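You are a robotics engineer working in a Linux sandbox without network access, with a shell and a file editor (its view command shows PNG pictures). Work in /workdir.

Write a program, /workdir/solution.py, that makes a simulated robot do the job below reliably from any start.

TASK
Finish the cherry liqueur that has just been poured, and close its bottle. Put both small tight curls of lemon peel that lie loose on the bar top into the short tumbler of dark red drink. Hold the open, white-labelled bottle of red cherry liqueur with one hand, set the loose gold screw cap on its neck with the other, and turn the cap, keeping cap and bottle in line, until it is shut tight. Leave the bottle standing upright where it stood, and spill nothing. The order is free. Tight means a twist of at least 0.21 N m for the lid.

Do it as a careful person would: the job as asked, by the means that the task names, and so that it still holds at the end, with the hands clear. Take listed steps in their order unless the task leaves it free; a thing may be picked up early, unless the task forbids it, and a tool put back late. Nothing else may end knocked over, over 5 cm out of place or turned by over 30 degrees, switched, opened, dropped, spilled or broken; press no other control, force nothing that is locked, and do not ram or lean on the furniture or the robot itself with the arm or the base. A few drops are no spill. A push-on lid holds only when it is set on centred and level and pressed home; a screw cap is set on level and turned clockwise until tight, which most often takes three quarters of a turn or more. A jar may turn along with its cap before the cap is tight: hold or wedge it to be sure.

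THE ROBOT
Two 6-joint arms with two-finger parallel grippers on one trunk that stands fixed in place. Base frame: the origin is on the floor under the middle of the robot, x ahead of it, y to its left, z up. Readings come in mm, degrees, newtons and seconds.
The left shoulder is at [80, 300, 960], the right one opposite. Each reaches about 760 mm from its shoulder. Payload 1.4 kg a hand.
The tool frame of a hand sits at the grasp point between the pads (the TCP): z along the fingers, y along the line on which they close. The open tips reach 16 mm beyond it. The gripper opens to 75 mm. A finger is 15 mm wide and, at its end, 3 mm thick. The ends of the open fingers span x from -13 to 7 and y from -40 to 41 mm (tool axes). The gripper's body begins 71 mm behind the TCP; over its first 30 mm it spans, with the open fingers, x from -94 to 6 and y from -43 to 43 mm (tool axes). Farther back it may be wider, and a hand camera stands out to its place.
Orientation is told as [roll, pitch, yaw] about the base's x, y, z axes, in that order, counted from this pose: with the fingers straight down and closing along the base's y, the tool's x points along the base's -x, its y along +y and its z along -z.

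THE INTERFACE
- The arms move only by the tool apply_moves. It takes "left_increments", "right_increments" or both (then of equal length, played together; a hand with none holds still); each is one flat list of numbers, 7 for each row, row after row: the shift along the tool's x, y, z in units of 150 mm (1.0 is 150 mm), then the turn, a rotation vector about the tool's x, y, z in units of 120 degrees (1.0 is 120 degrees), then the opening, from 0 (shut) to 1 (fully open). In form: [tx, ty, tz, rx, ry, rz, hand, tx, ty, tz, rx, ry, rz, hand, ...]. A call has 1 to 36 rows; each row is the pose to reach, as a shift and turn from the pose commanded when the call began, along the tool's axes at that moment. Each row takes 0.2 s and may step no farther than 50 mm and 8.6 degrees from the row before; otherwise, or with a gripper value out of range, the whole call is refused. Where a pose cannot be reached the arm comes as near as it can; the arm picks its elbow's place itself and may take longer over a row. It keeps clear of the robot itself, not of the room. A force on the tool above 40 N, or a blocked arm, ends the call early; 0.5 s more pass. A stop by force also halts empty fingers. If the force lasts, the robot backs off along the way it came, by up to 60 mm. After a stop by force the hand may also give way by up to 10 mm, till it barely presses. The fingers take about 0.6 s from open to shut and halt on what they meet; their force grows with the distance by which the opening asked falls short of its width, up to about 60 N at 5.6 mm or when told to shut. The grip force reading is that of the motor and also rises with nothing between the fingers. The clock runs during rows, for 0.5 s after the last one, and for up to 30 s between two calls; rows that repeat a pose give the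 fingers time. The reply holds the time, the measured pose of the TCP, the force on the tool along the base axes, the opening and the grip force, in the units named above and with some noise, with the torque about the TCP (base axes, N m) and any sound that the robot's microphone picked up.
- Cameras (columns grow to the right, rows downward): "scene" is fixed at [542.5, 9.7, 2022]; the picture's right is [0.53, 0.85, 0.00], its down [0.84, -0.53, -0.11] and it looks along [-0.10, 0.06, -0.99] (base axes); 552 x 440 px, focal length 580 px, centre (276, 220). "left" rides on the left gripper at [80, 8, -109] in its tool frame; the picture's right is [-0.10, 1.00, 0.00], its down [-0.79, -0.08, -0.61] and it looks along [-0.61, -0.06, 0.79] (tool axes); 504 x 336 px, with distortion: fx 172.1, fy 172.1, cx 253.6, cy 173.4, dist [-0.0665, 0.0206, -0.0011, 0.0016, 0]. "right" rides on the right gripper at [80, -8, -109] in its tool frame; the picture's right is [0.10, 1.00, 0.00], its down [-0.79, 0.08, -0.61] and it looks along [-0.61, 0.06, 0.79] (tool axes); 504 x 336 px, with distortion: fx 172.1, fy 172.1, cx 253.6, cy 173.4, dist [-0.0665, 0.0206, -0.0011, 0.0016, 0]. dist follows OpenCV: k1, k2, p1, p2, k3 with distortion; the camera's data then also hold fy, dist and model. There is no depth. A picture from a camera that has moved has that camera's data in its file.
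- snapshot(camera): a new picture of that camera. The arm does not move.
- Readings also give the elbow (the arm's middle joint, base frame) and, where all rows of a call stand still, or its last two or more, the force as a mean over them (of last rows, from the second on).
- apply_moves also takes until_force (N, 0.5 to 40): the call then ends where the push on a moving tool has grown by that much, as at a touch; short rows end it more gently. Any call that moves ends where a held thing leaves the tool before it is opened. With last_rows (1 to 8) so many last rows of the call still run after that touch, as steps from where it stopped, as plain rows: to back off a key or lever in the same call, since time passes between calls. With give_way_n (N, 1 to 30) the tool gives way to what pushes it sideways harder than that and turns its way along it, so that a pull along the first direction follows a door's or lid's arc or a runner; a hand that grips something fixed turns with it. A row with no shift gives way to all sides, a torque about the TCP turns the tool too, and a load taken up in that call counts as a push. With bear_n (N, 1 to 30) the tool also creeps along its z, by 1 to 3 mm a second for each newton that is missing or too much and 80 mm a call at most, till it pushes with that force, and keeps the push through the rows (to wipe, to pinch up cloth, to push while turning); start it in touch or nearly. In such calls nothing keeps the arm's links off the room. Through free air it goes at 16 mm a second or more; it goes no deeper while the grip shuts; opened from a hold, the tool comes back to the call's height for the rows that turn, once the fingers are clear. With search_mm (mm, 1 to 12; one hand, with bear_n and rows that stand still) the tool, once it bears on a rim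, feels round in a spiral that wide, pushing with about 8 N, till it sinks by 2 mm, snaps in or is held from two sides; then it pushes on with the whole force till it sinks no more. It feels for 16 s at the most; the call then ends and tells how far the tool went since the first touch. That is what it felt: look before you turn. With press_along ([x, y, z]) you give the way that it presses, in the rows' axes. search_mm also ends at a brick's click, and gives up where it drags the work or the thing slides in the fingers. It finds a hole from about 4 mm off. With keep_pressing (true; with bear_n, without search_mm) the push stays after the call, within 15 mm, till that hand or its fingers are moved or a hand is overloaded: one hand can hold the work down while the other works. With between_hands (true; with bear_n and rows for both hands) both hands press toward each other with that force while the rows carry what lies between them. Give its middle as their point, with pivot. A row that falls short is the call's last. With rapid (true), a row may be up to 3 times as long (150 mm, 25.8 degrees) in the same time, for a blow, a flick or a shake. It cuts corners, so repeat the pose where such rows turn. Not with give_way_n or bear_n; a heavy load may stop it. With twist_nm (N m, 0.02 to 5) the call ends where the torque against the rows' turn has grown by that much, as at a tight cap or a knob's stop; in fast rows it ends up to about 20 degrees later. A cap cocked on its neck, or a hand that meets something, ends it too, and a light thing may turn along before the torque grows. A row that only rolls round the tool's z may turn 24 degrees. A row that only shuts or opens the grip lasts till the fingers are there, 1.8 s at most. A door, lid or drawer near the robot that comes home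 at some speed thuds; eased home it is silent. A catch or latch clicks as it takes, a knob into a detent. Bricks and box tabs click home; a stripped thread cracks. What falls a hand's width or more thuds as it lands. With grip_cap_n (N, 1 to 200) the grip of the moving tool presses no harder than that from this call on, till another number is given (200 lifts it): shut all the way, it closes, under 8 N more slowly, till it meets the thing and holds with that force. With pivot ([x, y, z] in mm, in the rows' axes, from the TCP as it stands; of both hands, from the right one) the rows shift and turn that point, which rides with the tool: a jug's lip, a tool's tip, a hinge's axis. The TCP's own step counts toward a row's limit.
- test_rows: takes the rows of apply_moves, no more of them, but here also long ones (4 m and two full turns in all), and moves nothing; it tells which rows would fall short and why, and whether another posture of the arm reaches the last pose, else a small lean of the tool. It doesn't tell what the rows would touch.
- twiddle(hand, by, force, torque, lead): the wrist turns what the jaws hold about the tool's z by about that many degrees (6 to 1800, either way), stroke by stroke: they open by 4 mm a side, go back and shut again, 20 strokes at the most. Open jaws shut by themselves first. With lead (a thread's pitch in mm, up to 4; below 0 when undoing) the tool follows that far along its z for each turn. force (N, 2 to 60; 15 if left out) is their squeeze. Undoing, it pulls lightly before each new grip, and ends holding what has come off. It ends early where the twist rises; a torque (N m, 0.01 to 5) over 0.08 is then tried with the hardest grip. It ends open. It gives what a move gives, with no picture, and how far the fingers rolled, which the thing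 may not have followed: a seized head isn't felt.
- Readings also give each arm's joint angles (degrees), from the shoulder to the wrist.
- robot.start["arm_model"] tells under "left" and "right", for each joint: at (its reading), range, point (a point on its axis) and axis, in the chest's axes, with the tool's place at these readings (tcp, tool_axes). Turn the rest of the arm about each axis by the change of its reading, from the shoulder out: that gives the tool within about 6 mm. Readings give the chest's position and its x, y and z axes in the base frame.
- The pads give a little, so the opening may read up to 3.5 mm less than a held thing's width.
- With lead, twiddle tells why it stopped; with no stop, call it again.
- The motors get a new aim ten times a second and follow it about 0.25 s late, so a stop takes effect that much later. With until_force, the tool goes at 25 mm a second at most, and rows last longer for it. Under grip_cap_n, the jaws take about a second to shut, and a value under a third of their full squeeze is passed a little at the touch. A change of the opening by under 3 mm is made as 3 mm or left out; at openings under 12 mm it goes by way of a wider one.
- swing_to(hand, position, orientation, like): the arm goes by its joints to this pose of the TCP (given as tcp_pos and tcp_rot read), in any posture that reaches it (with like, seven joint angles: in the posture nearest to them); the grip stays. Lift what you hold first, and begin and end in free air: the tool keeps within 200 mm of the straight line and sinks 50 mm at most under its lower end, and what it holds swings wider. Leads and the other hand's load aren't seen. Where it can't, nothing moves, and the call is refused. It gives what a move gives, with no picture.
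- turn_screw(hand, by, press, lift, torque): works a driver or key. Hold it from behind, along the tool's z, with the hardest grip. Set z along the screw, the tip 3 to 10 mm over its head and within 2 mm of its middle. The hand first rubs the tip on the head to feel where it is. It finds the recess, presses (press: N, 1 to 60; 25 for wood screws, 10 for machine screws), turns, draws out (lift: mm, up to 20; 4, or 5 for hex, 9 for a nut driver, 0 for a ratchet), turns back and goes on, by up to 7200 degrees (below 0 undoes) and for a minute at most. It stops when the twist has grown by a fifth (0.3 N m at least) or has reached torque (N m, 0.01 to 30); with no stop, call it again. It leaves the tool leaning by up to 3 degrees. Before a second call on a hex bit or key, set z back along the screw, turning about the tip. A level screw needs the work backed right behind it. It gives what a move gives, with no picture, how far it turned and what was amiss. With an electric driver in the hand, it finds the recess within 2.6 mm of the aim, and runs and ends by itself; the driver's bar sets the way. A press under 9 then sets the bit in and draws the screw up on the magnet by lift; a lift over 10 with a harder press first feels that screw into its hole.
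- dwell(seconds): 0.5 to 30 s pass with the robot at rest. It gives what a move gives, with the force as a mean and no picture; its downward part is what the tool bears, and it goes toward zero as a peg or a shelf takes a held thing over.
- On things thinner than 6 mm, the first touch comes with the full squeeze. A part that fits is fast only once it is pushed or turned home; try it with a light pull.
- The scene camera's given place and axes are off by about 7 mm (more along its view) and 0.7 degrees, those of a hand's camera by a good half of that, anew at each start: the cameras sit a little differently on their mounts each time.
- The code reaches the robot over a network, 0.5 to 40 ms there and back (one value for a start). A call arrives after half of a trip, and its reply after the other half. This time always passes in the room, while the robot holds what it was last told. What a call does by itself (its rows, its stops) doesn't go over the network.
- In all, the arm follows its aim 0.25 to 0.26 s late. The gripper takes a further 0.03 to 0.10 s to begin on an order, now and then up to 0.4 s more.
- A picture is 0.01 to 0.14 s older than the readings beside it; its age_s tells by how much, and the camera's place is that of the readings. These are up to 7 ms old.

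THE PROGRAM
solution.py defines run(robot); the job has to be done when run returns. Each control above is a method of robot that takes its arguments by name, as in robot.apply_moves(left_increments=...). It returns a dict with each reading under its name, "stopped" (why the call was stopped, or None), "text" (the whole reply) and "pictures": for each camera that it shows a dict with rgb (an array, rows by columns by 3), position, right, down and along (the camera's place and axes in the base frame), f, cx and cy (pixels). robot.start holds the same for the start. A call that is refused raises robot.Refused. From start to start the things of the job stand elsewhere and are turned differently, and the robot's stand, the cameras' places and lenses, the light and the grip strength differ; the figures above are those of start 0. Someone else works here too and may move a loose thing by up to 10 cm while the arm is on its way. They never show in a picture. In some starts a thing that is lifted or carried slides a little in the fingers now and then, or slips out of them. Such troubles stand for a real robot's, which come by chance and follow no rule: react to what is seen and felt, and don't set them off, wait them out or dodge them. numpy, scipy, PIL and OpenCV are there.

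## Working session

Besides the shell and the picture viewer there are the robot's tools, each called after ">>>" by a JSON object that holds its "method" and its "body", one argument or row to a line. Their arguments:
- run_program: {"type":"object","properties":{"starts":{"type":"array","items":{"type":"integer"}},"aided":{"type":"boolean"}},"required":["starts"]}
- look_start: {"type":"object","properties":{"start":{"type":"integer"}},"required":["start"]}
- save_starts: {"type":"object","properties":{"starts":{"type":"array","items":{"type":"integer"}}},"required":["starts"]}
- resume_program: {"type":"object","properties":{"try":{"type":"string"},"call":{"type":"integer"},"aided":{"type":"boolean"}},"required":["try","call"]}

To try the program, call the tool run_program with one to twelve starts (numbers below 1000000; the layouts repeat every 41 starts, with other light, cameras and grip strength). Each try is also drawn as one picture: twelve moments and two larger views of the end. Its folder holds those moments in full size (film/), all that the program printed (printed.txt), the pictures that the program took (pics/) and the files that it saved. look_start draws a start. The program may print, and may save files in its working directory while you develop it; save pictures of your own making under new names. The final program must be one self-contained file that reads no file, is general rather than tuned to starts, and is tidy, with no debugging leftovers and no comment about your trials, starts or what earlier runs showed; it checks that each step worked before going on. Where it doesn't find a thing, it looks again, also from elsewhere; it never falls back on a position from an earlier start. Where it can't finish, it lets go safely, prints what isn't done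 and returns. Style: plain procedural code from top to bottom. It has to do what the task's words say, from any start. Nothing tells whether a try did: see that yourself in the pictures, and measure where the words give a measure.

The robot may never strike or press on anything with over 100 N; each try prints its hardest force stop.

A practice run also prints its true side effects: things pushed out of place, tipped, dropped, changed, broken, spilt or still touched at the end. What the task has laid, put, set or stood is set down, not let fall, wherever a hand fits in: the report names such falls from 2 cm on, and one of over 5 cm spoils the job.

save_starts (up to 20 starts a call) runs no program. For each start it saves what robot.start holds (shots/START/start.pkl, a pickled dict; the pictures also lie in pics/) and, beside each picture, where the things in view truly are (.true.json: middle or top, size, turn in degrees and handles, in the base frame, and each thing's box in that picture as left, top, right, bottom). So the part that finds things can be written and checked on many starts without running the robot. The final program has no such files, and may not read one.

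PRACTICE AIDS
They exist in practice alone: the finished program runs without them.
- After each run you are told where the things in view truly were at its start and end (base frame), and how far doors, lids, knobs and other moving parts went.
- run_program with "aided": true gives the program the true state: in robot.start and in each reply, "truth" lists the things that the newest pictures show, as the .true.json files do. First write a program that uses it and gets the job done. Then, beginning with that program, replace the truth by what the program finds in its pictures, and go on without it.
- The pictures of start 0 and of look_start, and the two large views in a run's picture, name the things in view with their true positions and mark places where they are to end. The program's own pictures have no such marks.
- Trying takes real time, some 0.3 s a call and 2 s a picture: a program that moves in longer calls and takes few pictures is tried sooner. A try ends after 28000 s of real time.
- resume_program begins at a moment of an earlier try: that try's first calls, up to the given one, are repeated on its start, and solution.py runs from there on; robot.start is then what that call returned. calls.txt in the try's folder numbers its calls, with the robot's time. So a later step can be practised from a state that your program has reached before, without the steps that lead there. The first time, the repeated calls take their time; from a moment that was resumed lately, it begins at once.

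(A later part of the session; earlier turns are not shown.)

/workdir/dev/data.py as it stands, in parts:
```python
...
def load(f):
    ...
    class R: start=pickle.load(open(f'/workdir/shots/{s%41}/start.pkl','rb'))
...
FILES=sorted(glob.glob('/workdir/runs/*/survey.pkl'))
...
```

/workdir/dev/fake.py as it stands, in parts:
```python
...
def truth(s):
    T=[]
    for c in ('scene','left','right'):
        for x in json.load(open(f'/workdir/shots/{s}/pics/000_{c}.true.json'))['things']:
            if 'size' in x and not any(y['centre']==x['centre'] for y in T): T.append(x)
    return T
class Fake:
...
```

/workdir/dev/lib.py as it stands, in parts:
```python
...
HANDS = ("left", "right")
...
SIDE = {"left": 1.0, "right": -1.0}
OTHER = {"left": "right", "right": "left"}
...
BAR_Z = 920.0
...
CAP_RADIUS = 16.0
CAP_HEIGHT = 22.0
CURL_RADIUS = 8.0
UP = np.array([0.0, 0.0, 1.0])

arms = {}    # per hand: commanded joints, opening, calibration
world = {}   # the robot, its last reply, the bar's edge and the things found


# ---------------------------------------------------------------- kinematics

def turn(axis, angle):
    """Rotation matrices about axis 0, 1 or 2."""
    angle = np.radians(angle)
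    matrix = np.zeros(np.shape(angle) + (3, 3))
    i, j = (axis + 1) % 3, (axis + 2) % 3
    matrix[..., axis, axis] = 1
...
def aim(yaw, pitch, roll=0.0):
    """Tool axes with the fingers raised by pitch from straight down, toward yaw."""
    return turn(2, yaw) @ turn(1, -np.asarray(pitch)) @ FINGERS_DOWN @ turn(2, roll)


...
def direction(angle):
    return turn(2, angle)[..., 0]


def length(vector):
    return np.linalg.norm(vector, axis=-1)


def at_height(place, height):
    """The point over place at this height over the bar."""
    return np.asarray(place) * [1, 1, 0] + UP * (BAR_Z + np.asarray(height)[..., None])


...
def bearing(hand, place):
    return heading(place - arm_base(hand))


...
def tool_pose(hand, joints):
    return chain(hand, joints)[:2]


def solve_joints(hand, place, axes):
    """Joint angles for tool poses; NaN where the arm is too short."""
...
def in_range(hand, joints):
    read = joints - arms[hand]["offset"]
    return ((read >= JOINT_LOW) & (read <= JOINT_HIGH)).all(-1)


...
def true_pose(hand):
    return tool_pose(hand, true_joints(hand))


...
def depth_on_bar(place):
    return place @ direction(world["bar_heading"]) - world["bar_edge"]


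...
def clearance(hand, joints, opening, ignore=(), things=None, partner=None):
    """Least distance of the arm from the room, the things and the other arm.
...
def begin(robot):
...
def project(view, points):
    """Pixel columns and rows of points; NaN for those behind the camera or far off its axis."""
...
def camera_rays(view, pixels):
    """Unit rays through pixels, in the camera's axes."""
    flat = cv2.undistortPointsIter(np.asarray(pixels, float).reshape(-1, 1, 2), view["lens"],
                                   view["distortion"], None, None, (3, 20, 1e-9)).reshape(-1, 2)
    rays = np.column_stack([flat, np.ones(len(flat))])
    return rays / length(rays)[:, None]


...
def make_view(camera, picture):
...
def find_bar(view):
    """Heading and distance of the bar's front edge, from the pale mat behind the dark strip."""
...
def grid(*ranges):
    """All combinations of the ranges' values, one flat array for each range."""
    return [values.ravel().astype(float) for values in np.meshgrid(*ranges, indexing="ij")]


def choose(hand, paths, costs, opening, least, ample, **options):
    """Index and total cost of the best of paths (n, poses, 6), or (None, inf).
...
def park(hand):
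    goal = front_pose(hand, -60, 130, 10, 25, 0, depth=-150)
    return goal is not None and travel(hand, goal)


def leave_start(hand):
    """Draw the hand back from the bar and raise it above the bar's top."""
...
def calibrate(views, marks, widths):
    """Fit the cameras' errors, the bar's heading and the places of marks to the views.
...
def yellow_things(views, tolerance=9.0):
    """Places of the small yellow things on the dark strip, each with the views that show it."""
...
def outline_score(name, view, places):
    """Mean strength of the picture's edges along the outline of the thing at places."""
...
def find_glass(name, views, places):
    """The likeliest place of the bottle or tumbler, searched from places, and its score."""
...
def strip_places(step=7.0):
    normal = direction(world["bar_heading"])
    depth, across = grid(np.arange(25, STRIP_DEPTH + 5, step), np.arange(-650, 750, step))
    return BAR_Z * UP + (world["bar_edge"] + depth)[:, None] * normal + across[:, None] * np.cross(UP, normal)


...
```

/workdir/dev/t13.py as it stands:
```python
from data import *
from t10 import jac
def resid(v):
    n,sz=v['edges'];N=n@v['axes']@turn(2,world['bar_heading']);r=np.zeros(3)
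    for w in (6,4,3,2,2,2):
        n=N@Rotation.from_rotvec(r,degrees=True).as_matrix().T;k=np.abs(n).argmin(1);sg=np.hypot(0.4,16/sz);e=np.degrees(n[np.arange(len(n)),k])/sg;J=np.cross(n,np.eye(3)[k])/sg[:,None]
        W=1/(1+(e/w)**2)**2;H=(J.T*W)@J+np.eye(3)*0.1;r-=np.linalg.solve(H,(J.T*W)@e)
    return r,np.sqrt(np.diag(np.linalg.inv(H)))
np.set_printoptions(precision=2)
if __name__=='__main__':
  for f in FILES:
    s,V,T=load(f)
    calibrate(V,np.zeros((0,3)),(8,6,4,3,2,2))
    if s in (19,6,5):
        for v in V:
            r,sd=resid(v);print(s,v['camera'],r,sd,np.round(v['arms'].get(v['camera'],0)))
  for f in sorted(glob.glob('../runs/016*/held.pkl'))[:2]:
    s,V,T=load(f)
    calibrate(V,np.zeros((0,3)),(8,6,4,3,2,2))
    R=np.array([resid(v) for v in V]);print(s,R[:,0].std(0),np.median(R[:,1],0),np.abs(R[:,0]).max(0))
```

```bash
cd /workdir/dev; cat > t16.py <<'EOF'
from data import *
from t10 import jac
import lib
TRUE={(4,'left'):([0.5,0.1,-0.5,-3.6,1.4,-2.8],[-18.5,-1.8,-0.8]),(4,'right'):([-0.1,-0.2,0,1.9,-1,-1.5],[7,-0.3,-3.4]),(5,'left'):([0.5,0.3,-0.2,-2,1.6,0.4],[-11.2,-0.8,0.9]),(5,'right'):([0,0.1,-0.5,1.1,-0.3,0.5],[0.5,-1.2,-2.5]),(7,'left'):([0,-0.3,0.6,0.6,-0.3,2.4],[2.5,1.2,-0.3])}
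for f in FILES:
    s,V,T=load(f)
    calibrate(V,np.zeros((0,3)),(8,6,4,3,2))
    for st in range(2):
        if st:
            Y=yellow_things(V,13);Y=[y for y in Y if len(y[1])>=4];calibrate(V,np.array([y[0] for y in Y]),(8,5,3,2,2))
        for h in HANDS:
            if (s,h) in TRUE:
                d,b=TRUE[s,h];q=solve_joints(h,np.array([520,SIDE[h]*150,930.]),aim(-SIDE[h]*15,30))
                print(s,h,'marks' if st else 'lines','tcp error',tool_pose(h,q+arms[h]['offset'])[0]-(tool_pose(h,q+d)[0]-arms[h]['shift']+b))
    # ray misses at the true cap
    c=T['cap'][0][:3];o=[]
    for v in V:
        if len(v['blobs']):
            k=length(v['blobs'][:,:2]-project(v,c)).argmin();r=camera_rays(v,v['blobs'][k,:2])[0]@v['axes'];d=c-v['place'];m=r*(d@r)-d
            o.append(m[2] if length(m)<15 else np.nan)
    p,sc=find_glass('tumbler',V,strip_places());S=strip_places();S=S[length((S-p)[:,:2])>45];p2,sc2=find_glass('tumbler',V,S)
    print(s,np.array(o),'runner',p2-p,'depth %.0f'%depth_on_bar(p2),'%.2f %.2f'%(sc,sc2),'outline %.2f %.2f'%tuple(np.mean([outline_score('tumbler',v,np.array([p,p2])) for v in V],0)))
EOF
python3 t16.py
```

```text
0 [ 2.   2.9  3.9  nan  4.6  1.3  1.2  0.9  5.4  nan  6.8 -0.5  0. ] runner [-124.2  116.8    0. ] depth 149 0.77 0.41 outline 0.45 0.29
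19 [-1.7  nan -0.1 -6.5  nan -0.4  0.3 -2.3  5.1  1.6  nan  2.3  0. ] runner [-146.7  123.2    0. ] depth 50 0.49 0.33 outline 0.46 0.30
25 [ nan  4.5  3.2  3.7  nan  1.6 -0.8  5.   3.5  3.8  4.6  3. ] runner [-157.7  189.8    0. ] depth 224 0.62 0.46 outline 0.42 0.36
1 [-0.1  1.5  1.6  1.6  1.4  0.6  4.7 -0.3  5.4  1.9  1.2 -0.9  0.4] runner [-104.3  120.1    0. ] depth 172 0.69 0.44 outline 0.56 0.34
10 [ 1.5  1.8  1.1  nan  2.   1.3  0.4 -2.5  2.4  0.9  2.3 -0.9 -0.3] runner [ 36.5 184.5   0. ] depth 199 0.54 0.32 outline 0.51 0.27
11 [-0.3  1.1 -1.2 -0.5  1.6 -1.5  1.  -0.9  4.   0.7  4.5  0.9  0.2] runner [-54.3 333.3   0. ] depth 227 0.82 0.35 outline 0.52 0.36
12 [ 2.3  2.2  nan  nan  1.2  nan  nan -3.2  4.2  nan  3.6  1.2  3.3] runner [-156.2  260.9    0. ] depth 70 0.73 0.43 outline 0.48 0.34
2 [ 0.3  2.9  1.5  nan  3.3 -0.1  nan  nan  5.4  nan  6.7  nan  0.8] runner [-84.1 215.8   0. ] depth 126 0.40 0.10 outline 0.48 0.27
3 [ 0.5  0.7  1.   1.4  2.   0.  -0.3 -2.3  3.7  1.1  2.3 -1.1  0.8] runner [-45.4 172.8   0. ] depth 200 0.66 0.45 outline 0.43 0.24
4 left lines tcp error [ 1.9 -0.2  2.1]
4 right lines tcp error [-1.  -1.6  0.8]
4 left marks tcp error [ 1.1 -1.1  1.9]
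4 right marks tcp error [-0.4 -1.2  1.1]
4 [ 2.   nan  0.2  nan  2.4 -4.3  nan -3.9  2.8 -0.   4.3 -2.3  0. ] runner [ 63.3 364.    0. ] depth 116 0.48 0.19 outline 0.51 0.22
5 left lines tcp error [ 2.6 -0.2  2.4]
5 right lines tcp error [ 2.1 -0.4  0.2]
5 left marks tcp error [ 1.2 -0.4  0.4]
5 right marks tcp error [ 4.  -0.9 -0.8]
5 [ 2.6  0.9  3.8  nan  2.3  3.   3.4 -1.9  7.3  nan  3.9  2.6 -0.9] runner [136.9  94.7   0. ] depth 252 0.52 0.35 outline 0.43 0.32
6 [2.8 0.4 4.3 6.2 2.4 3.2 nan nan 8.1 3.9 3.2 nan 0.6] runner [116.5  91.5   0. ] depth 165 0.52 0.17 outline 0.51 0.23
7 left lines tcp error [3.  0.9 0.5]
7 left marks tcp error [ 1.8  0.6 -1. ]
7 [ 0.5  1.1  1.2  1.7  2.2  1.2  1.2 -0.2  5.2  1.5  5.7  0.5  0.9] runner [-145.7   93.5    0. ] depth 86 0.43 0.37 outline 0.43 0.30
8 [ 0.3  1.2 -0.3  nan  0.6 -0.4  0.7 -2.9  2.8 -0.3  2.4  0.1  0. ] runner [-121.9  215.7    0. ] depth 107 0.73 0.36 outline 0.51 0.37
9 [ 0.2  2.8  0.7  nan  2.6 -0.6 -1.6  nan  nan  8.1  nan  nan  0.1] runner [ -86.6 -117.2    0. ] depth 123 0.51 0.13 outline 0.40 0.15
```

```bash
cd /workdir/dev; cat > t17.py <<'EOF'
from data import *
from t13 import resid
np.set_printoptions(precision=1)
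A=[];B=[];RR=[]
def misses(V,c):
    o=[]
    for v in V:
        k=length(v['blobs'][:,:2]-project(v,c)).argmin() if len(v['blobs']) else None
        if k is None: o.append([np.nan]*2);continue
        r=camera_rays(v,v['blobs'][k,:2])[0]@v['axes'];d=c-v['place'];m=r*(d@r)-d;u=np.cross(d,UP);u/=length(u)
        o.append([m@u,m@np.cross(u,d/length(d))] if length(m)<15 else [np.nan]*2)
    return o
for f in FILES[3:]:
    s,V,T=load(f)
    calibrate(V,np.zeros((0,3)),(8,6,4,3,2,2))
    M=[x[:3] for x in T['cap']+T['curl']]
    A.append([misses(V,c) for c in M]);R=[]
    for v in V:
        r,sd=resid(v);r=r*0.09/(0.09+sd**2);R.append(v['axes']@r);v['axes']=v['axes']@Rotation.from_rotvec(r,degrees=True).as_matrix().T
    B.append([misses(V,c) for c in M]);RR.append(R)
for X in (A,B):
    X=np.array(X)
    print('cap  lat',np.nanmean(X[:,0,:,0],0),'up',np.nanmean(X[:,0,:,1],0));print('curl lat',np.nanmean(X[:,1:,:,0],(0,1)),'up',np.nanmean(X[:,1:,:,1],(0,1)));print('sd',np.nanstd(X[...,0],(0,1)),np.nanstd(X[...,1],(0,1)))
np.set_printoptions(precision=2);print(np.mean(RR,0).T);print(np.std(RR,0).T)
EOF
python3 t17.py
```

```text
cap  lat [-0.4 -0.1  2.   1.6 -0.1 -1.4  0.1 -5.4 -2.6  0.8  2.3  0.6 -2. ] up [ 2.5  2.5  2.8  5.8  3.6  1.6  0.6 -1.9  4.1  0.1  3.4 -1.   3. ]
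curl lat [-3.5 -1.9 -1.2 -3.2 -4.7 -5.2  1.7 -1.4 -1.1  1.5  1.9  1.7 -2.6] up [ 1.8 -1.4  2.5  2.2  3.6  1.7 -0.3 -0.7  0.  -0.6  1.1 -0.4  0.8]
sd [3.3 3.1 3.7 3.9 4.1 4.  3.8 3.6 3.  4.1 3.6 3.5 3.3] [3.6 3.8 3.9 3.8 3.4 4.  3.5 3.  3.9 3.9 3.5 3.7 3.7]
cap  lat [-0.  -0.6  1.1  2.   0.2 -0.6  0.5 -2.8 -1.7  0.9  1.2 -0.1 -1.1] up [ 2.7  4.5  2.9  6.1  4.   1.5  0.3  1.   2.5  0.4  2.9 -1.4  3.4]
curl lat [-2.8 -3.9 -2.2 -3.  -4.3 -4.   1.9 -1.4 -0.1  1.5  1.3  1.3 -1.6] up [ 2.3  1.8  2.   2.5  3.2  1.7 -0.3  0.4 -0.6  0.1  1.3 -0.9  0.1]
sd [3.1 3.6 3.8 4.  4.  3.7 4.  4.  2.9 4.3 3.8 3.6 4.7] [3.7 3.8 3.6 4.  3.4 3.9 3.3 4.  3.6 3.7 3.4 3.7 4.2]
[[-0.03 -0.24  0.02 -0.06  0.02 -0.01  0.   -0.21  0.07 -0.1  -0.01  0.08 -0.08]
 [-0.05  0.15  0.09 -0.03 -0.07 -0.09 -0.02 -0.18 -0.05 -0.    0.12  0.04  0.04]
 [ 0.   -0.18  0.08 -0.01  0.14 -0.1  -0.02  0.17 -0.14 -0.05 -0.14  0.08 -0.01]]
[[0.08 0.15 0.07 0.05 0.04 0.12 0.06 0.11 0.05 0.07 0.07 0.06 0.08]
 [0.09 0.09 0.06 0.09 0.05 0.09 0.12 0.11 0.08 0.07 0.07 0.08 0.13]
 [0.06 0.06 0.02 0.05 0.05 0.04 0.06 0.08 0.05 0.06 0.05 0.05 0.03]]
```

```bash
cd /workdir/dev; python3 - <<'EOF'
s=open('p1_base.py').read()
s=s.replace("""UP = np.array([0.0, 0.0, 1.0])
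""","""UP = np.array([0.0, 0.0, 1.0])

# Grips: the point of the tool where the thing sits, and how wide the fingers open for it.
PINCH_POINT = np.array([1.0, 0.0, 9.0])
CAP_POINT = np.array([0.0, 0.0, 2.0])
NECK_POINT = np.array([0.0, 0.0, 4.0])
CURL_OPENING = 44.0
CAP_OPENING = 54.0
NECK_OPENING = 60.0
NECK_GRIP_HEIGHT = 190.0
SEATED_HEIGHT = 249.0      # of the cap's middle, before it is turned
HOVER_HEIGHT = 277.0
""")
open('p1_base.py','w').write(s)
EOF
cat > p6_plan.py <<'EOF'


# --------------------------------------------------------------- grip planning

NO_PLAN = {"cost": np.inf}


def cheapest(plans):
    return min(plans, key=lambda plan: plan["cost"], default=NO_PLAN)


def plan_approach(hand, places, point, poses, costs, opening, least, ample, distance=60.0, **options):
    """The best straight approach that brings a point of the tool to one of places.

    poses holds the candidates' yaw, pitch, roll and the slope that the hand comes down on.
    """
    yaw, pitch, roll, slope = np.broadcast_arrays(*poses)
    axes = aim(yaw, pitch, roll)
    back = (turn(2, yaw) @ turn(1, slope))[..., 0] * -distance
    steps = np.linspace(1, 0, 4)[:, None] * back[:, None]
    paths = solve_joints(hand, (places - axes @ point)[:, None] + steps, axes[:, None])
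    strain = np.maximum(32 - paths[..., 2], 0) + np.maximum(np.abs(paths[..., 4] - 90) - 60, 0)
    best, cost = choose(hand, paths, costs + 0.3 * strain.max(-1), opening, least, ample, **options)
    if best is None:
        return NO_PLAN
    return {"cost": cost, "hand": hand, "path": paths[best], "opening": opening,
            "yaw": yaw[best], "pitch": pitch[best], "roll": roll[best]}


def plan_pinch(hand, name, place, pitches=range(5, 81, 5), rolls=(0,), **options):
    """A fingertip grip on a curl or the cap that lies at place."""
    swing, pitch, roll, slope = grid(range(-90, 91, 10), pitches, rolls, (90, 45))
    costs = 0.06 * np.abs(swing) + 0.15 * np.abs(pitch - 25) + 0.6 * np.abs(roll) + 3 * (slope < 90)
    height, opening = (CAP_HEIGHT / 2, CAP_OPENING) if name == "cap" else (CURL_RADIUS, CURL_OPENING)
    return plan_approach(hand, at_height(place, height), PINCH_POINT,
                         (bearing(hand, place) + swing, pitch, roll, slope), costs, opening, 2, 16,
                         ignore=("bar", name), **options)


def plan_curl_pinch(hand, name, place, **options):
    return plan_pinch(hand, name, place, rolls=(0, -20, 20, -40, 40, -50, 50, -60, 60), **options)


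def plan_side_grip(hand, place, pitch, **options):
    """A grip on the standing cap from the side, as needed to turn it on the neck."""
    swing, slope = grid(range(-70, 71, 10), (45, 75, 20))
    return plan_approach(hand, at_height(place, CAP_HEIGHT / 2), CAP_POINT,
                         (bearing(hand, place) + swing, pitch, 0, slope),
                         0.06 * np.abs(swing) + 0.05 * np.abs(slope - 45), CAP_OPENING, 6, 16,
                         ignore=("bar", "cap"), **options)


def plan_release(hand, opening):
    """The lowest pose in the tumbler's mouth at which the fingers can let go of a curl."""
    tumbler = world["things"]["tumbler"]
    swing, pitch, height, ahead, slope = grid(range(-60, 61, 15), range(5, 96, 10), range(50, 121, 7),
                                              (-10, 0, 10), (90, 45))
    yaw = bearing(hand, tumbler) + swing
    places = at_height(tumbler + ahead[:, None] * direction(yaw), height)
    costs = 0.3 * (height - 50) + 0.05 * np.abs(swing) + 0.3 * np.abs(ahead) + 2 * (slope < 90)
    return plan_approach(hand, places, PINCH_POINT, (yaw, pitch, 0, slope), costs, opening, 7, 11)


def free_spots(name, depths, radius):
    """Places on the strip with room for the named thing."""
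    normal = direction(world["bar_heading"])
    depth, across = grid(depths, np.arange(-450, 451, 40))
    spots = BAR_Z * UP + (world["bar_edge"] + depth)[:, None] * normal + across[:, None] * np.cross(UP, normal)
    return spots[room_at(name, spots) > radius]


def room_at(name, spots):
    """Distance from spots to the nearest other thing."""
    gaps = [length((spots - place)[..., :2]) - (40 if other in ("bottle", "tumbler") else CAP_RADIUS)
            for other, place in world["things"].items() if other != name]
    return np.min(gaps, axis=0)


def plan_relay(name, depths, plan_next, things=None):
    """How to move a small thing to a spot where plan_next(spot) finds a grip on it."""
    place = world["things"][name]
    picks = [plan_pinch(hand, name, place, [pitch], things=things) for hand in HANDS for pitch in (15, 25, 35, 45)]
    if name != "cap":
        picks += [plan_curl_pinch(hand, name, place) for hand in HANDS]
    spots = free_spots(name, depths, 45)
    spots = sorted(((plan_next(spot)["cost"] + 0.02 * length(spot - place), spot) for spot in spots),
                   key=lambda pair: pair[0])
    best = NO_PLAN
    for cost, spot in spots:
        for pick in picks:
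            if cost + pick["cost"] < best["cost"]:
                pitches = [pick["pitch"]] if name == "cap" else range(5, 81, 5)
                put = plan_pinch(pick["hand"], name, spot, pitches, things=things)
                best = cheapest([best, {**pick, "cost": cost + pick["cost"] + put["cost"], "spot": spot}])
    return best


def plan_neck_grip(hand, place, yaws, costs, **options):
    yaw, pitch = grid(yaws, (100, 108, 92))
    things = {**world["things"], "bottle": place}
    return plan_approach(hand, at_height(place, NECK_GRIP_HEIGHT), NECK_POINT, (yaw, pitch, 0, 0),
                         np.repeat(costs, 3) + 0.2 * np.abs(pitch - 100), NECK_OPENING, 6, 12,
                         distance=70.0, things=things, **options)


def carry_line(hand, start, end, yaws, pitch, lift):
    """Joints that take the gripped neck from over start to over end while the hand turns through yaws."""
    share = np.linspace(0, 1, 3 + int(length(end - start) / 25))
    axes = aim(yaws[0] + share * (yaws[1] - yaws[0]), pitch)
    places = at_height(start + share[:, None] * (end - start), NECK_GRIP_HEIGHT + lift)
    return solve_joints(hand, places - axes @ NECK_POINT, axes)


def plan_carry(hand, spot, twist):
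    """How to move the bottle to spot, turning it by about twist."""
    place = world["things"]["bottle"]
    if room_at("bottle", np.linspace(place, spot, 20)).min() < min(50, room_at("bottle", place) - 1):
        return NO_PLAN
    best = NO_PLAN
    for swing in (0, -15, 15, -30, 30, -45, 45):
        yaw = bearing(hand, place) + swing
        grip = plan_neck_grip(hand, place, [yaw], [0.1 * abs(swing)])
        if grip["cost"] < best["cost"]:
            changes = np.arange(-60.0, 61, 10)
            put = plan_neck_grip(hand, spot, yaw + twist + changes, 0.25 * np.abs(changes))
            if grip["cost"] + put["cost"] < best["cost"]:
                line = carry_line(hand, place, spot, (yaw, put["yaw"]), grip["pitch"], 20)
                if choose(hand, line[None], np.zeros(1), 25, 10, 10, ignore=("bottle",))[0] is not None:
                    best = {**grip, "cost": grip["cost"] + put["cost"], "end_yaw": put["yaw"]}
    return best


def turning_poses(hand, place, yaws, pitch, height, point=CAP_POINT):
    axes = aim(yaws, pitch)
    return solve_joints(hand, at_height(place, height) - axes @ point, axes)


def plan_strokes(hand, place, pitch, partner):
    """The widest run of yaws, from high to low, through which the hand can turn the cap on the neck."""
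    yaws = bearing(hand, place) + np.arange(90.0, -91, -5)
    poses = turning_poses(hand, place, yaws, pitch, SEATED_HEIGHT)
    hovers = turning_poses(hand, place, yaws, pitch, HOVER_HEIGHT)
    good = in_range(hand, poses) & in_range(hand, hovers) & (np.abs(poses[:, 4] - 90) < 70)
    things = {**world["things"], "bottle": place}
    good[good] = clearance(hand, poses[good], CAP_OPENING, things=things, partner=partner) >= 3
    runs = np.split(yaws, np.flatnonzero(np.diff(good)) + 1)[int(not good[0])::2]
    return max(runs, key=len, default=yaws[:0])


def plan_station(turner, place):
    """How the other hand holds the bottle at place while the turner screws the cap on."""
    holder = OTHER[turner]
    away = np.arange(-30.0, 61, 10)
    hold = plan_neck_grip(holder, place, bearing(holder, place) - SIDE[holder] * away,
                          0.15 * np.abs(away - 40), ignore=(turner,))
    if hold is NO_PLAN:
        return NO_PLAN
    plans = []
    for pitch in (72, 80):
        yaws = plan_strokes(turner, place, pitch, hold["path"][-1])
        if len(yaws) >= 7:
            cost = hold["cost"] + 500 / min(5 * len(yaws), 90) + 0.2 * (80 - pitch)
            plans.append({"cost": cost, "turner": turner, "hold": hold, "pitch": pitch, "place": place})
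    return cheapest(plans)


def plan_cap_fetch(station):
    """The turner's side grip on the cap, or else the move that brings the cap within such a grip."""
    things = {**world["things"], "bottle": station["place"]}

    def side_grip(place):
        return plan_side_grip(station["turner"], place, station["pitch"], things=things,
                              partner=station["hold"]["path"][-1])

    direct = side_grip(world["things"]["cap"])
    return direct if direct is not NO_PLAN else plan_relay("cap", (55,), side_grip, things)


def plan_capping():
    """Where to cap the bottle and with which hands; it is moved only if that helps much."""
    place = world["things"]["bottle"]
    stations = []
    for spot in [place, *free_spots("bottle", (50, 85, 120, 160), 60)]:
        effort = 0 if spot is place else 25 + 0.03 * length(spot - place)
        stations += [{**station, "cost": station["cost"] + effort}
                     for station in (plan_station(turner, spot) for turner in HANDS) if station is not NO_PLAN]
    best = NO_PLAN
    for station in sorted(stations, key=lambda plan: plan["cost"]):
        if station["cost"] + 8 >= best["cost"]:
            break
        carry = {"cost": 0}
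        if station["place"] is not place:
            carry = cheapest([plan_carry(hand, station["place"], 0) for hand in HANDS])
        if station["cost"] + 0.3 * carry["cost"] < best["cost"]:
            cost = station["cost"] + 0.3 * carry["cost"] + 0.5 * plan_cap_fetch(station)["cost"]
            best = cheapest([best, {**station, "cost": cost, "carry": carry}])
    return best
EOF
cat p[0-9]_*.py > lib.py
cat > t18.py <<'EOF'
from lib import *
import time,sys
from fake import *
np.set_printoptions(suppress=True,precision=0,linewidth=200)
def setup(s):
    r=Fake(s);begin(r);T=truth(s)
    h,e=find_bar(make_view('scene',r.start['pictures']['scene']))
    for h_ in HANDS: pass
    world['bar_heading']=45.0 if s==25 else 0.0
    dr=[x for x in json.load(open(f'../shots/{s}/pics/000_scene.true.json'))['things'] if 'drawer' in x['name']]
    world['bar_edge']=np.array(dr[0]['handles'][0])@-np.array(dr[0]['axis'])+25
    for h in HANDS: leave_start(h);park(h)
    world['free_depth']=300;k=0
    for s2 in (s+41,s+82,s+123):
        try: T+=[x for x in truth(s2) if not any(x['centre']==y['centre'] for y in T)]
        except FileNotFoundError: pass
    for x in T:
        n={'liqueur bottle':'bottle','tumbler':'tumbler','lid':'cap','lemon twist':'curl'}.get(x['name'])
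        if n=='curl': n+=str(k);k+=1
        if n: world['things'][n]=at_height(np.array(x['centre']),0)
    if 'cap' not in world['things']: world['things']['cap']=np.array([world['bar_edge']+120,250,920])
def d(p): return '-' if p is NO_PLAN else '%s c%.0f y%.0f p%.0f r%.0f'%(p['hand'][0],p['cost'],p['yaw'],p['pitch'],p['roll'])
if __name__=='__main__':
  for s in map(int,sys.argv[1:]) if len(sys.argv)>1 else range(41):
    setup(s);t=time.time()
    rel={h:plan_release(h,34) for h in HANDS};o='rel '+' '.join(d(p)+(' h%.0f'%(tool_pose(h,p['path'][-1])[0][2]-920) if p is not NO_PLAN else '') for h,p in rel.items())
    for n in ('curl0','curl1'):
        if n not in world['things']: continue
        hs=[h for h in HANDS if rel[h] is not NO_PLAN]
        p=cheapest([plan_curl_pinch(h,n,world['things'][n]) for h in hs]);o+=' | '+d(p)
        if p['cost']>20:
            q=plan_relay(n,(60,110),lambda spot:cheapest([plan_pinch(h,n,spot) for h in hs]));o+=' RELAY '+d(q)
    t1=time.time()
    for n in ('curl0','curl1'): world['things'].pop(n,None)
    c=plan_capping();t2=time.time()
    if c is NO_PLAN: o+=' || NO CAP PLAN'
    else:
        y=plan_strokes(c['turner'],c['place'],c['pitch'],c['hold']['path'][-1]);f=plan_cap_fetch(c)
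        o+=' || c%.0f %s p%d %s hold %s str %.0f..%.0f cap %s %s'%(c['cost'],c['turner'],c['pitch'],(c['place']-world['things']['bottle'])[:2],d(c['hold']),y[0],y[-1],d(f),f.get('spot',np.zeros(2))[:2])
        if 'hand' in c['carry']: o+=' carry '+d(c['carry'])+' %.0f'%c['carry']['end_yaw']
    print(s,o,'%.0f+%.0fs'%(t1-t,t2-t1),flush=True)
EOF
export OMP_NUM_THREADS=1 OPENBLAS_NUM_THREADS=1; (timeout 560 python3 t18.py $(seq 0 2 40) > o1.txt 2>&1 &) ; timeout 560 python3 t18.py $(seq 1 2 40) > o2.txt 2>&1; sleep 10; sort -n o1.txt o2.txt
```

```text
0 rel l c17 y-17 p65 r0 h104 r c15 y22 p65 r0 h104 | r c2 y31 p35 r0 | l c0 y-23 p25 r0 || c8 left p80 [0. 0.] hold r c0 y76 p100 r0 str -11..-76 cap l c1 y-6 p25 r0 [435. 230.] 1+1s
1 rel l c19 y-24 p85 r0 h108 r c19 y23 p85 r0 h108 | r c1 y14 p30 r0 | r c1 y25 p30 r0 || c37 left p80 [-103.  -13.] hold r c0 y79 p100 r0 str -6..-76 cap l c4 y0 p25 r0 [535. 310.] carry l c0 y-16 p100 r0 -16 0+1s
2 rel l c18 y-50 p65 r0 h104 r c18 y46 p85 r0 h108 | r c2 y21 p40 r0 | r c2 y32 p35 r0 || c9 left p80 [0. 0.] hold r c0 y82 p100 r0 str -2..-72 cap l c4 y0 p25 r0 [535. 310.] 1+1s
3 rel - r c17 y15 p85 r0 h108 | r c3 y22 p45 r0 | r c5 y20 p55 r0 || c41 left p80 [-167.   16.] hold r c0 y78 p100 r0 str -5..-70 cap l c8 y-20 p45 r0 [585. 230.] carry l c0 y-17 p100 r0 -17 0+1s
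4 rel l c15 y-56 p65 r0 h104 r c10 y10 p25 r0 h87 | r c2 y25 p30 r0 | r c1 y-2 p25 r0 || c11 right p80 [0. 0.] hold l c1 y-83 p100 r0 str 86..1 cap l c8 y-19 p25 r0 [435. 270.] 1+1s
5 rel l c14 y-42 p55 r0 h98 r c12 y26 p35 r0 h93 | r c0 y6 p25 r0 | l c2 y-32 p40 r0 || NO CAP PLAN 1+1s
6 rel l c15 y-41 p65 r0 h104 r c12 y22 p35 r0 h93 | r c3 y10 p45 r0 | l c17 y16 p50 r0 || c11 left p80 [0. 0.] hold r c2 y72 p100 r0 str -15..-75 cap l c4 y0 p25 r0 [535. 310.] 1+1s
7 rel l c25 y-16 p95 r0 h120 r c17 y18 p65 r0 h104 | r c1 y20 p30 r0 | r c3 y41 p40 r0 || c11 left p80 [0. 0.] hold r c0 y72 p100 r0 str -14..-69 cap l c4 y-5 p25 r0 [535. 230.] 1+1s
8 rel l c17 y-31 p65 r0 h104 r c15 y23 p65 r0 h104 | r c0 y33 p25 r0 | l c2 y-25 p40 r0 || c8 left p80 [0. 0.] hold r c0 y86 p100 r0 str -2..-67 cap l c1 y0 p25 r0 [485. 310.] 1+1s
9 rel l c20 y-47 p85 r0 h108 r c16 y19 p65 r0 h104 | r c0 y12 p25 r0 | l c2 y-31 p40 r0 || c10 left p80 [0. 0.] hold r c0 y85 p100 r0 str -1..-66 cap l c5 y-15 p35 r0 [535. 270.] 1+1s
10 rel l c17 y-27 p75 r0 h102 r c17 y24 p65 r0 h104 | r c6 y3 p45 r0 | l c3 y-26 p45 r0 || c42 left p80 [-190.  -48.] hold r c0 y78 p100 r0 str -5..-70 cap l c7 y0 p35 r0 [585. 310.] carry l c0 y-11 p100 r0 -11 1+1s
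11 rel - r c17 y16 p85 r0 h108 | r c2 y6 p40 r0 | r c9 y10 p70 r0 || c40 left p80 [-177.  -83.] hold r c0 y82 p100 r0 str -2..-72 cap l c4 y0 p25 r0 [535. 310.] carry l c0 y-6 p100 r0 -6 0+1s
12 rel l c18 y-33 p85 r0 h108 r c15 y18 p65 r0 h104 | r c0 y12 p25 r0 | l c6 y-29 p45 r0 || c8 left p80 [0. 0.] hold r c0 y85 p100 r0 str 1..-64 cap l c1 y0 p25 r0 [485. 310.] 1+1s
13 rel l c17 y-30 p85 r0 h108 r c17 y21 p65 r0 h104 | r c19 y3 p50 r0 | r c2 y15 p40 r0 || c11 left p80 [0. 0.] hold r c0 y78 p100 r0 str -6..-71 cap l c7 y-5 p35 r0 [585. 230.] 1+1s
14 rel l c15 y-30 p65 r0 h104 r c14 y27 p55 r0 h98 | r c2 y14 p40 r0 | l c2 y-21 p35 r0 || c16 left p80 [0. 0.] hold r c3 y63 p100 r0 str -20..-60 cap l c4 y0 p25 r0 [535. 310.] 1+1s
15 rel l c15 y-30 p65 r0 h104 r c15 y28 p65 r0 h104 | r c0 y18 p25 r0 | l c1 y-30 p30 r0 || c36 left p80 [-68. -92.] hold r c0 y83 p100 r0 str -2..-72 cap l c1 y-6 p25 r0 [435. 230.] carry l c0 y-6 p100 r0 -6 1+1s
16 rel l c15 y-57 p65 r0 h104 r c10 y7 p15 r0 h80 | r c1 y-21 p30 r0 | r c0 y21 p25 r0 || NO CAP PLAN 1+1s
17 rel l c15 y-52 p65 r0 h104 r c10 y12 p25 r0 h87 | r c3 y-13 p35 r0 | l c1 y-38 p30 r0 || c8 left p80 [0. 0.] hold r c0 y77 p100 r0 str -7..-82 cap l c3 y11 p25 r0 [435. 150.] 1+1s
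18 rel - r c17 y11 p85 r0 h108 | r c0 y-5 p25 r0 | r c2 y40 p35 r0 || c38 left p80 [-118.  -11.] hold r c0 y79 p100 r0 str -6..-76 cap l c5 y-20 p35 r0 [535. 230.] carry l c0 y-16 p100 r0 -16 0+1s
19 rel l c32 y-17 p95 r0 h120 r c17 y16 p65 r0 h104 | r c56 y37 p65 r-60 RELAY r c62 y37 p65 r-60 | r c2 y11 p40 r0 || c15 left p80 [0. 0.] hold r c0 y71 p100 r0 str -15..-55 cap l c7 y-10 p45 r0 [585. 190.] 2+1s
20 rel l c18 y-35 p85 r0 h108 r c15 y17 p65 r0 h104 | r c2 y4 p40 r0 | l c2 y-29 p40 r0 || c14 left p80 [0. 0.] hold r c0 y76 p100 r0 str -9..-54 cap l c7 y-10 p45 r0 [585. 190.] 1+1s
21 rel - - | - RELAY - | - RELAY - || c8 left p80 [0. 0.] hold r c0 y76 p100 r0 str -8..-78 cap l c2 y-14 p25 r0 [385. 110.] 2+1s
22 rel l c17 y-37 p65 r0 h104 r c14 y20 p45 r0 h92 | l c14 y-65 p45 r0 || c39 left p80 [-141.   88.] hold r c0 y79 p100 r0 str -6..-76 cap l c4 y-5 p25 r0 [535. 230.] carry l c0 y-23 p100 r0 -23 1+1s
23 rel - r c14 y7 p55 r0 h98 | r c1 y15 p30 r0 | r c4 y40 p50 r0 || c40 left p80 [-151.   34.] hold r c0 y78 p100 r0 str -5..-70 cap l c7 y-5 p35 r0 [585. 230.] carry l c0 y-18 p100 r0 -18 1+1s
24 rel l c18 y-8 p85 r0 h108 r c17 y26 p85 r0 h108 | r c2 y19 p40 r0 | l c2 y-20 p40 r0 || c38 left p80 [-111.  -42.] hold r c0 y84 p100 r0 str -2..-67 cap l c4 y0 p25 r0 [535. 310.] carry l c0 y-6 p100 r0 -6 1+1s
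25 rel l c12 y10 p35 r0 h93 - | l c0 y-12 p25 r0 | l c0 y7 p25 r0 || c47 left p72 [  25. -291.] hold r c2 y88 p100 r0 str 17..-53 cap l c6 y58 p25 r0 [358. 401.] carry l c2 y26 p100 r0 26 1+1s
26 rel l c27 y-47 p85 r0 h108 r c13 y4 p45 r0 h99 | r c7 y3 p45 r0 | r c0 y14 p25 r0 || c39 left p80 [-154.   69.] hold r c0 y79 p100 r0 str -6..-76 cap l c5 y-20 p35 r0 [535. 230.] carry l c0 y-21 p100 r0 -21 1+1s
27 rel l c27 y-24 p85 r0 h122 r c14 y13 p55 r0 h98 | r c0 y-2 p25 r0 | r c0 y22 p25 r0 || c7 left p80 [0. 0.] hold r c1 y76 p100 r0 str -9..-89 cap l c1 y-6 p25 r0 [435. 230.] 1+1s
28 rel l c14 y-23 p55 r0 h98 r c17 y33 p65 r0 h104 | r c0 y24 p25 r0 | r c6 y25 p45 r0 || NO CAP PLAN 1+1s
29 rel l c17 y-45 p65 r0 h104 r c12 y15 p35 r0 h93 | r c2 y2 p40 r0 | l c9 y-69 p45 r0 || c8 left p80 [0. 0.] hold r c1 y75 p100 r0 str -10..-90 cap l c1 y0 p25 r0 [485. 310.] 1+1s
30 rel l c14 y-40 p55 r0 h98 r c12 y27 p35 r0 h93 | r c5 y50 p45 r0 | l c31 y-89 p40 r-20 RELAY l c33 y-89 p40 r-20 || c7 left p80 [0. 0.] hold r c0 y90 p100 r0 str 6..-74 cap l c1 y-6 p25 r0 [435. 270.] 5+1s
31 rel l c17 y-46 p65 r0 h104 r c12 y14 p35 r0 h93 | r c1 y23 p25 r0 | l c3 y-43 p45 r0 || c9 left p80 [0. 0.] hold r c0 y81 p100 r0 str -3..-73 cap l c4 y-5 p25 r0 [535. 270.] 1+1s
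32 rel l c15 y-35 p65 r0 h104 r c14 y24 p55 r0 h98 | r c0 y6 p25 r0 | l c1 y-30 p30 r0 || c39 left p80 [-186.   -8.] hold r c0 y78 p100 r0 str -6..-81 cap l c4 y-5 p25 r0 [535. 230.] carry l c0 y-19 p100 r0 -19 1+1s
33 rel l c14 y-32 p55 r0 h98 r c14 y28 p55 r0 h98 | r c0 y21 p25 r0 | r c0 y11 p25 r0 || c53 right p80 [-119. -190.] hold l c3 y-65 p100 r0 str 65..20 cap l c15 y-16 p35 r0 [535. 150.] carry r c2 y39 p100 r0 39 1+1s
34 rel l c22 y-48 p85 r0 h108 r c13 y3 p35 r0 h93 | r c2 y-42 p25 r0 | r c2 y-24 p25 r0 || c38 right p80 [-108.   -4.] hold l c0 y-82 p100 r0 str 75..5 cap l c7 y-49 p35 r0 [435. -50.] carry r c1 y16 p100 r0 16 1+1s
35 rel l c17 y-29 p65 r0 h104 r c15 y25 p65 r0 h104 | r c0 y7 p25 r0 | r c0 y25 p25 r0 || c9 left p80 [0. 0.] hold r c0 y81 p100 r0 str -6..-76 cap l c4 y-5 p25 r0 [535. 230.] 1+1s
36 rel l c17 y-27 p75 r0 h109 r c17 y24 p65 r0 h104 | r c0 y18 p25 r0 | l c1 y-29 p30 r0 || c39 left p80 [-143.  -15.] hold r c0 y80 p100 r0 str -6..-66 cap l c4 y0 p25 r0 [535. 310.] carry l c0 y-11 p100 r0 -11 1+1s
37 rel l c17 y-33 p75 r0 h109 r c15 y21 p65 r0 h104 | r c0 y9 p25 r0 | l c2 y-27 p35 r0 || c9 left p80 [0. 0.] hold r c0 y83 p100 r0 str -1..-71 cap l c5 y-15 p35 r0 [535. 270.] 1+1s
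38 rel l c17 y-27 p65 r0 h104 r c17 y26 p65 r0 h104 | r c6 y7 p45 r0 | l c1 y-32 p30 r0 || c10 left p80 [0. 0.] hold r c0 y80 p100 r0 str -7..-67 cap l c4 y-5 p35 r0 [535. 230.] 1+1s
39 rel - r c22 y0 p65 r0 h104 | r c0 y23 p25 r0 | r c2 y35 p40 r0 || c7 right p80 [0. 0.] hold l c0 y-76 p100 r0 str 85..10 cap l c2 y-19 p25 r0 [435. 150.] 1+1s
40 rel l c15 y-30 p65 r0 h104 r c15 y25 p65 r0 h104 | r c1 y9 p30 r0 | r c2 y25 p35 r0 || c15 left p80 [0. 0.] hold r c2 y72 p100 r0 str -12..-62 cap l c7 y0 p35 r0 [585. 310.] 1+1s
```

```bash
cd /workdir/dev; cat > t19.py <<'EOF'
from t18 import *
for s in (5,16,28,21,33,30,22,39,34):
    setup(s);print(s,world['bar_edge'],{k:v[:2] for k,v in world['things'].items()},true_pose('left')[0],true_pose('right')[0])
EOF
python3 t19.py
```

```text
5 380.0 {'curl0': array([ 493., -255.]), 'tumbler': array([493., -92.]), 'curl1': array([546.,   1.]), 'bottle': array([668.,   7.]), 'cap': array([500., 250.])} [ 230.  360. 1050.] [ 230. -360. 1050.]
16 380.0 {'curl0': array([ 558., -491.]), 'tumbler': array([ 419., -256.]), 'curl1': array([ 484., -134.]), 'bottle': array([ 662., -116.]), 'cap': array([500.,  50.])} [ 230.  360. 1050.] [ 230. -360. 1050.]
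28 480.0 {'curl0': array([ 491., -105.]), 'tumbler': array([616.,  68.]), 'curl1': array([561.,  49.]), 'bottle': array([756., 113.]), 'cap': array([600., 300.])} [ 330.  360. 1050.] [ 330. -360. 1050.]
21 330.0 {'curl0': array([487., -75.]), 'tumbler': array([638., -63.]), 'curl1': array([ 393., -196.]), 'bottle': array([539.,  48.]), 'cap': array([450., 200.])} [ 180.  360. 1010.] [ 180. -360. 1010.]
33 480.0 {'curl0': array([ 490., -138.]), 'tumbler': array([572., -24.]), 'curl1': array([ 537., -205.]), 'bottle': array([684., -20.]), 'cap': array([600., 150.])} [ 330.  360. 1050.] [ 330. -360. 1050.]
30 380.0 {'curl0': array([612., -98.]), 'tumbler': array([500., -72.]), 'curl1': array([492., 154.]), 'bottle': array([428., 136.]), 'cap': array([500., 250.])} [ 230.  360. 1050.] [ 230. -360. 1050.]
22 480.0 {'tumbler': array([ 593., -107.]), 'curl0': array([575., -55.]), 'bottle': array([706.,  22.]), 'cap': array([600., 250.])} [ 330.  360. 1050.] [ 330. -360. 1050.]
39 380.0 {'curl0': array([ 442., -139.]), 'tumbler': array([ 675., -130.]), 'curl1': array([431., -42.]), 'bottle': array([518., -34.]), 'cap': array([500., 150.])} [ 230.  360. 1050.] [ 230. -360. 1050.]
34 380.0 {'curl0': array([ 438., -310.]), 'tumbler': array([ 572., -269.]), 'curl1': array([ 416., -261.]), 'bottle': array([ 648., -126.]), 'cap': array([500., -50.])} [ 230.  360. 1050.] [ 230. -360. 1050.]
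```

```bash
cd /workdir/dev; python3 - <<'EOF'
s=open('t18.py').read()
s=s.replace("    if 'cap' not in world['things']:","    world['free_depth']=max(305,*[depth_on_bar(world['things'][n])+30 for n in ('bottle','tumbler')])\n    if 'cap' not in world['things']:")
open('t18.py','w').write(s)
EOF
python3 t18.py 5 16 28 21 33 30 39 34 15
```

```text
5 rel l c14 y-42 p55 r0 h98 r c12 y26 p35 r0 h93 | r c0 y6 p25 r0 | l c2 y-32 p40 r0 || c39 right p80 [-128.   23.] hold l c1 y-69 p100 r0 str 75..15 cap l c3 y-6 p25 r0 [435. 190.] carry l c2 y-11 p100 r0 -11 2+1s
16 rel l c15 y-57 p65 r0 h104 r c10 y7 p15 r0 h80 | r c1 y-21 p30 r0 | r c0 y21 p25 r0 || c36 right p80 [-122.   26.] hold l c0 y-79 p100 r0 str 79..4 cap l c2 y-30 p25 r0 [435.  30.] carry r c2 y2 p100 r0 2 1+1s
28 rel l c14 y-23 p55 r0 h98 r c17 y33 p65 r0 h104 | r c0 y24 p25 r0 | r c6 y25 p45 r0 || c44 left p80 [-191.   77.] hold r c2 y74 p100 r0 str -12..-67 cap l c4 y0 p25 r0 [535. 310.] carry l c2 y-15 p100 r0 -15 1+1s
21 rel l c17 y-17 p65 r0 h104 r c15 y22 p65 r0 h104 | r c0 y28 p25 r0 | r c0 y17 p25 r0 || c8 left p80 [0. 0.] hold r c0 y76 p100 r0 str -8..-78 cap l c2 y-14 p25 r0 [385. 110.] 1+1s
33 rel l c14 y-32 p55 r0 h98 r c14 y28 p55 r0 h98 | r c0 y21 p25 r0 | r c0 y11 p25 r0 || c53 right p80 [-119. -190.] hold l c3 y-65 p100 r0 str 65..20 cap l c15 y-16 p35 r0 [535. 150.] carry r c2 y39 p100 r0 39 1+1s
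30 rel l c14 y-40 p55 r0 h98 r c12 y27 p35 r0 h93 | r c5 y50 p45 r0 | l c31 y-89 p40 r-20 RELAY l c33 y-89 p40 r-20 || c7 left p80 [0. 0.] hold r c0 y90 p100 r0 str 6..-74 cap l c1 y-6 p25 r0 [435. 270.] 6+1s
39 rel l c30 y-65 p95 r0 h120 r c15 y15 p65 r0 h104 | r c0 y23 p25 r0 | r c2 y35 p40 r0 || c7 right p80 [0. 0.] hold l c0 y-76 p100 r0 str 85..10 cap l c2 y-19 p25 r0 [435. 150.] 1+1s
34 rel l c22 y-48 p85 r0 h108 r c13 y3 p35 r0 h93 | r c2 y-42 p25 r0 | r c2 y-24 p25 r0 || c38 right p80 [-108.   -4.] hold l c0 y-82 p100 r0 str 75..5 cap l c7 y-49 p35 r0 [435. -50.] carry r c0 y16 p100 r0 16 1+1s
15 rel l c15 y-30 p65 r0 h104 r c15 y28 p65 r0 h104 | r c0 y18 p25 r0 | l c1 y-30 p30 r0 || c36 left p80 [-68. -92.] hold r c0 y83 p100 r0 str -2..-72 cap l c1 y-6 p25 r0 [435. 230.] carry l c0 y-6 p100 r0 -6 1+1s
```

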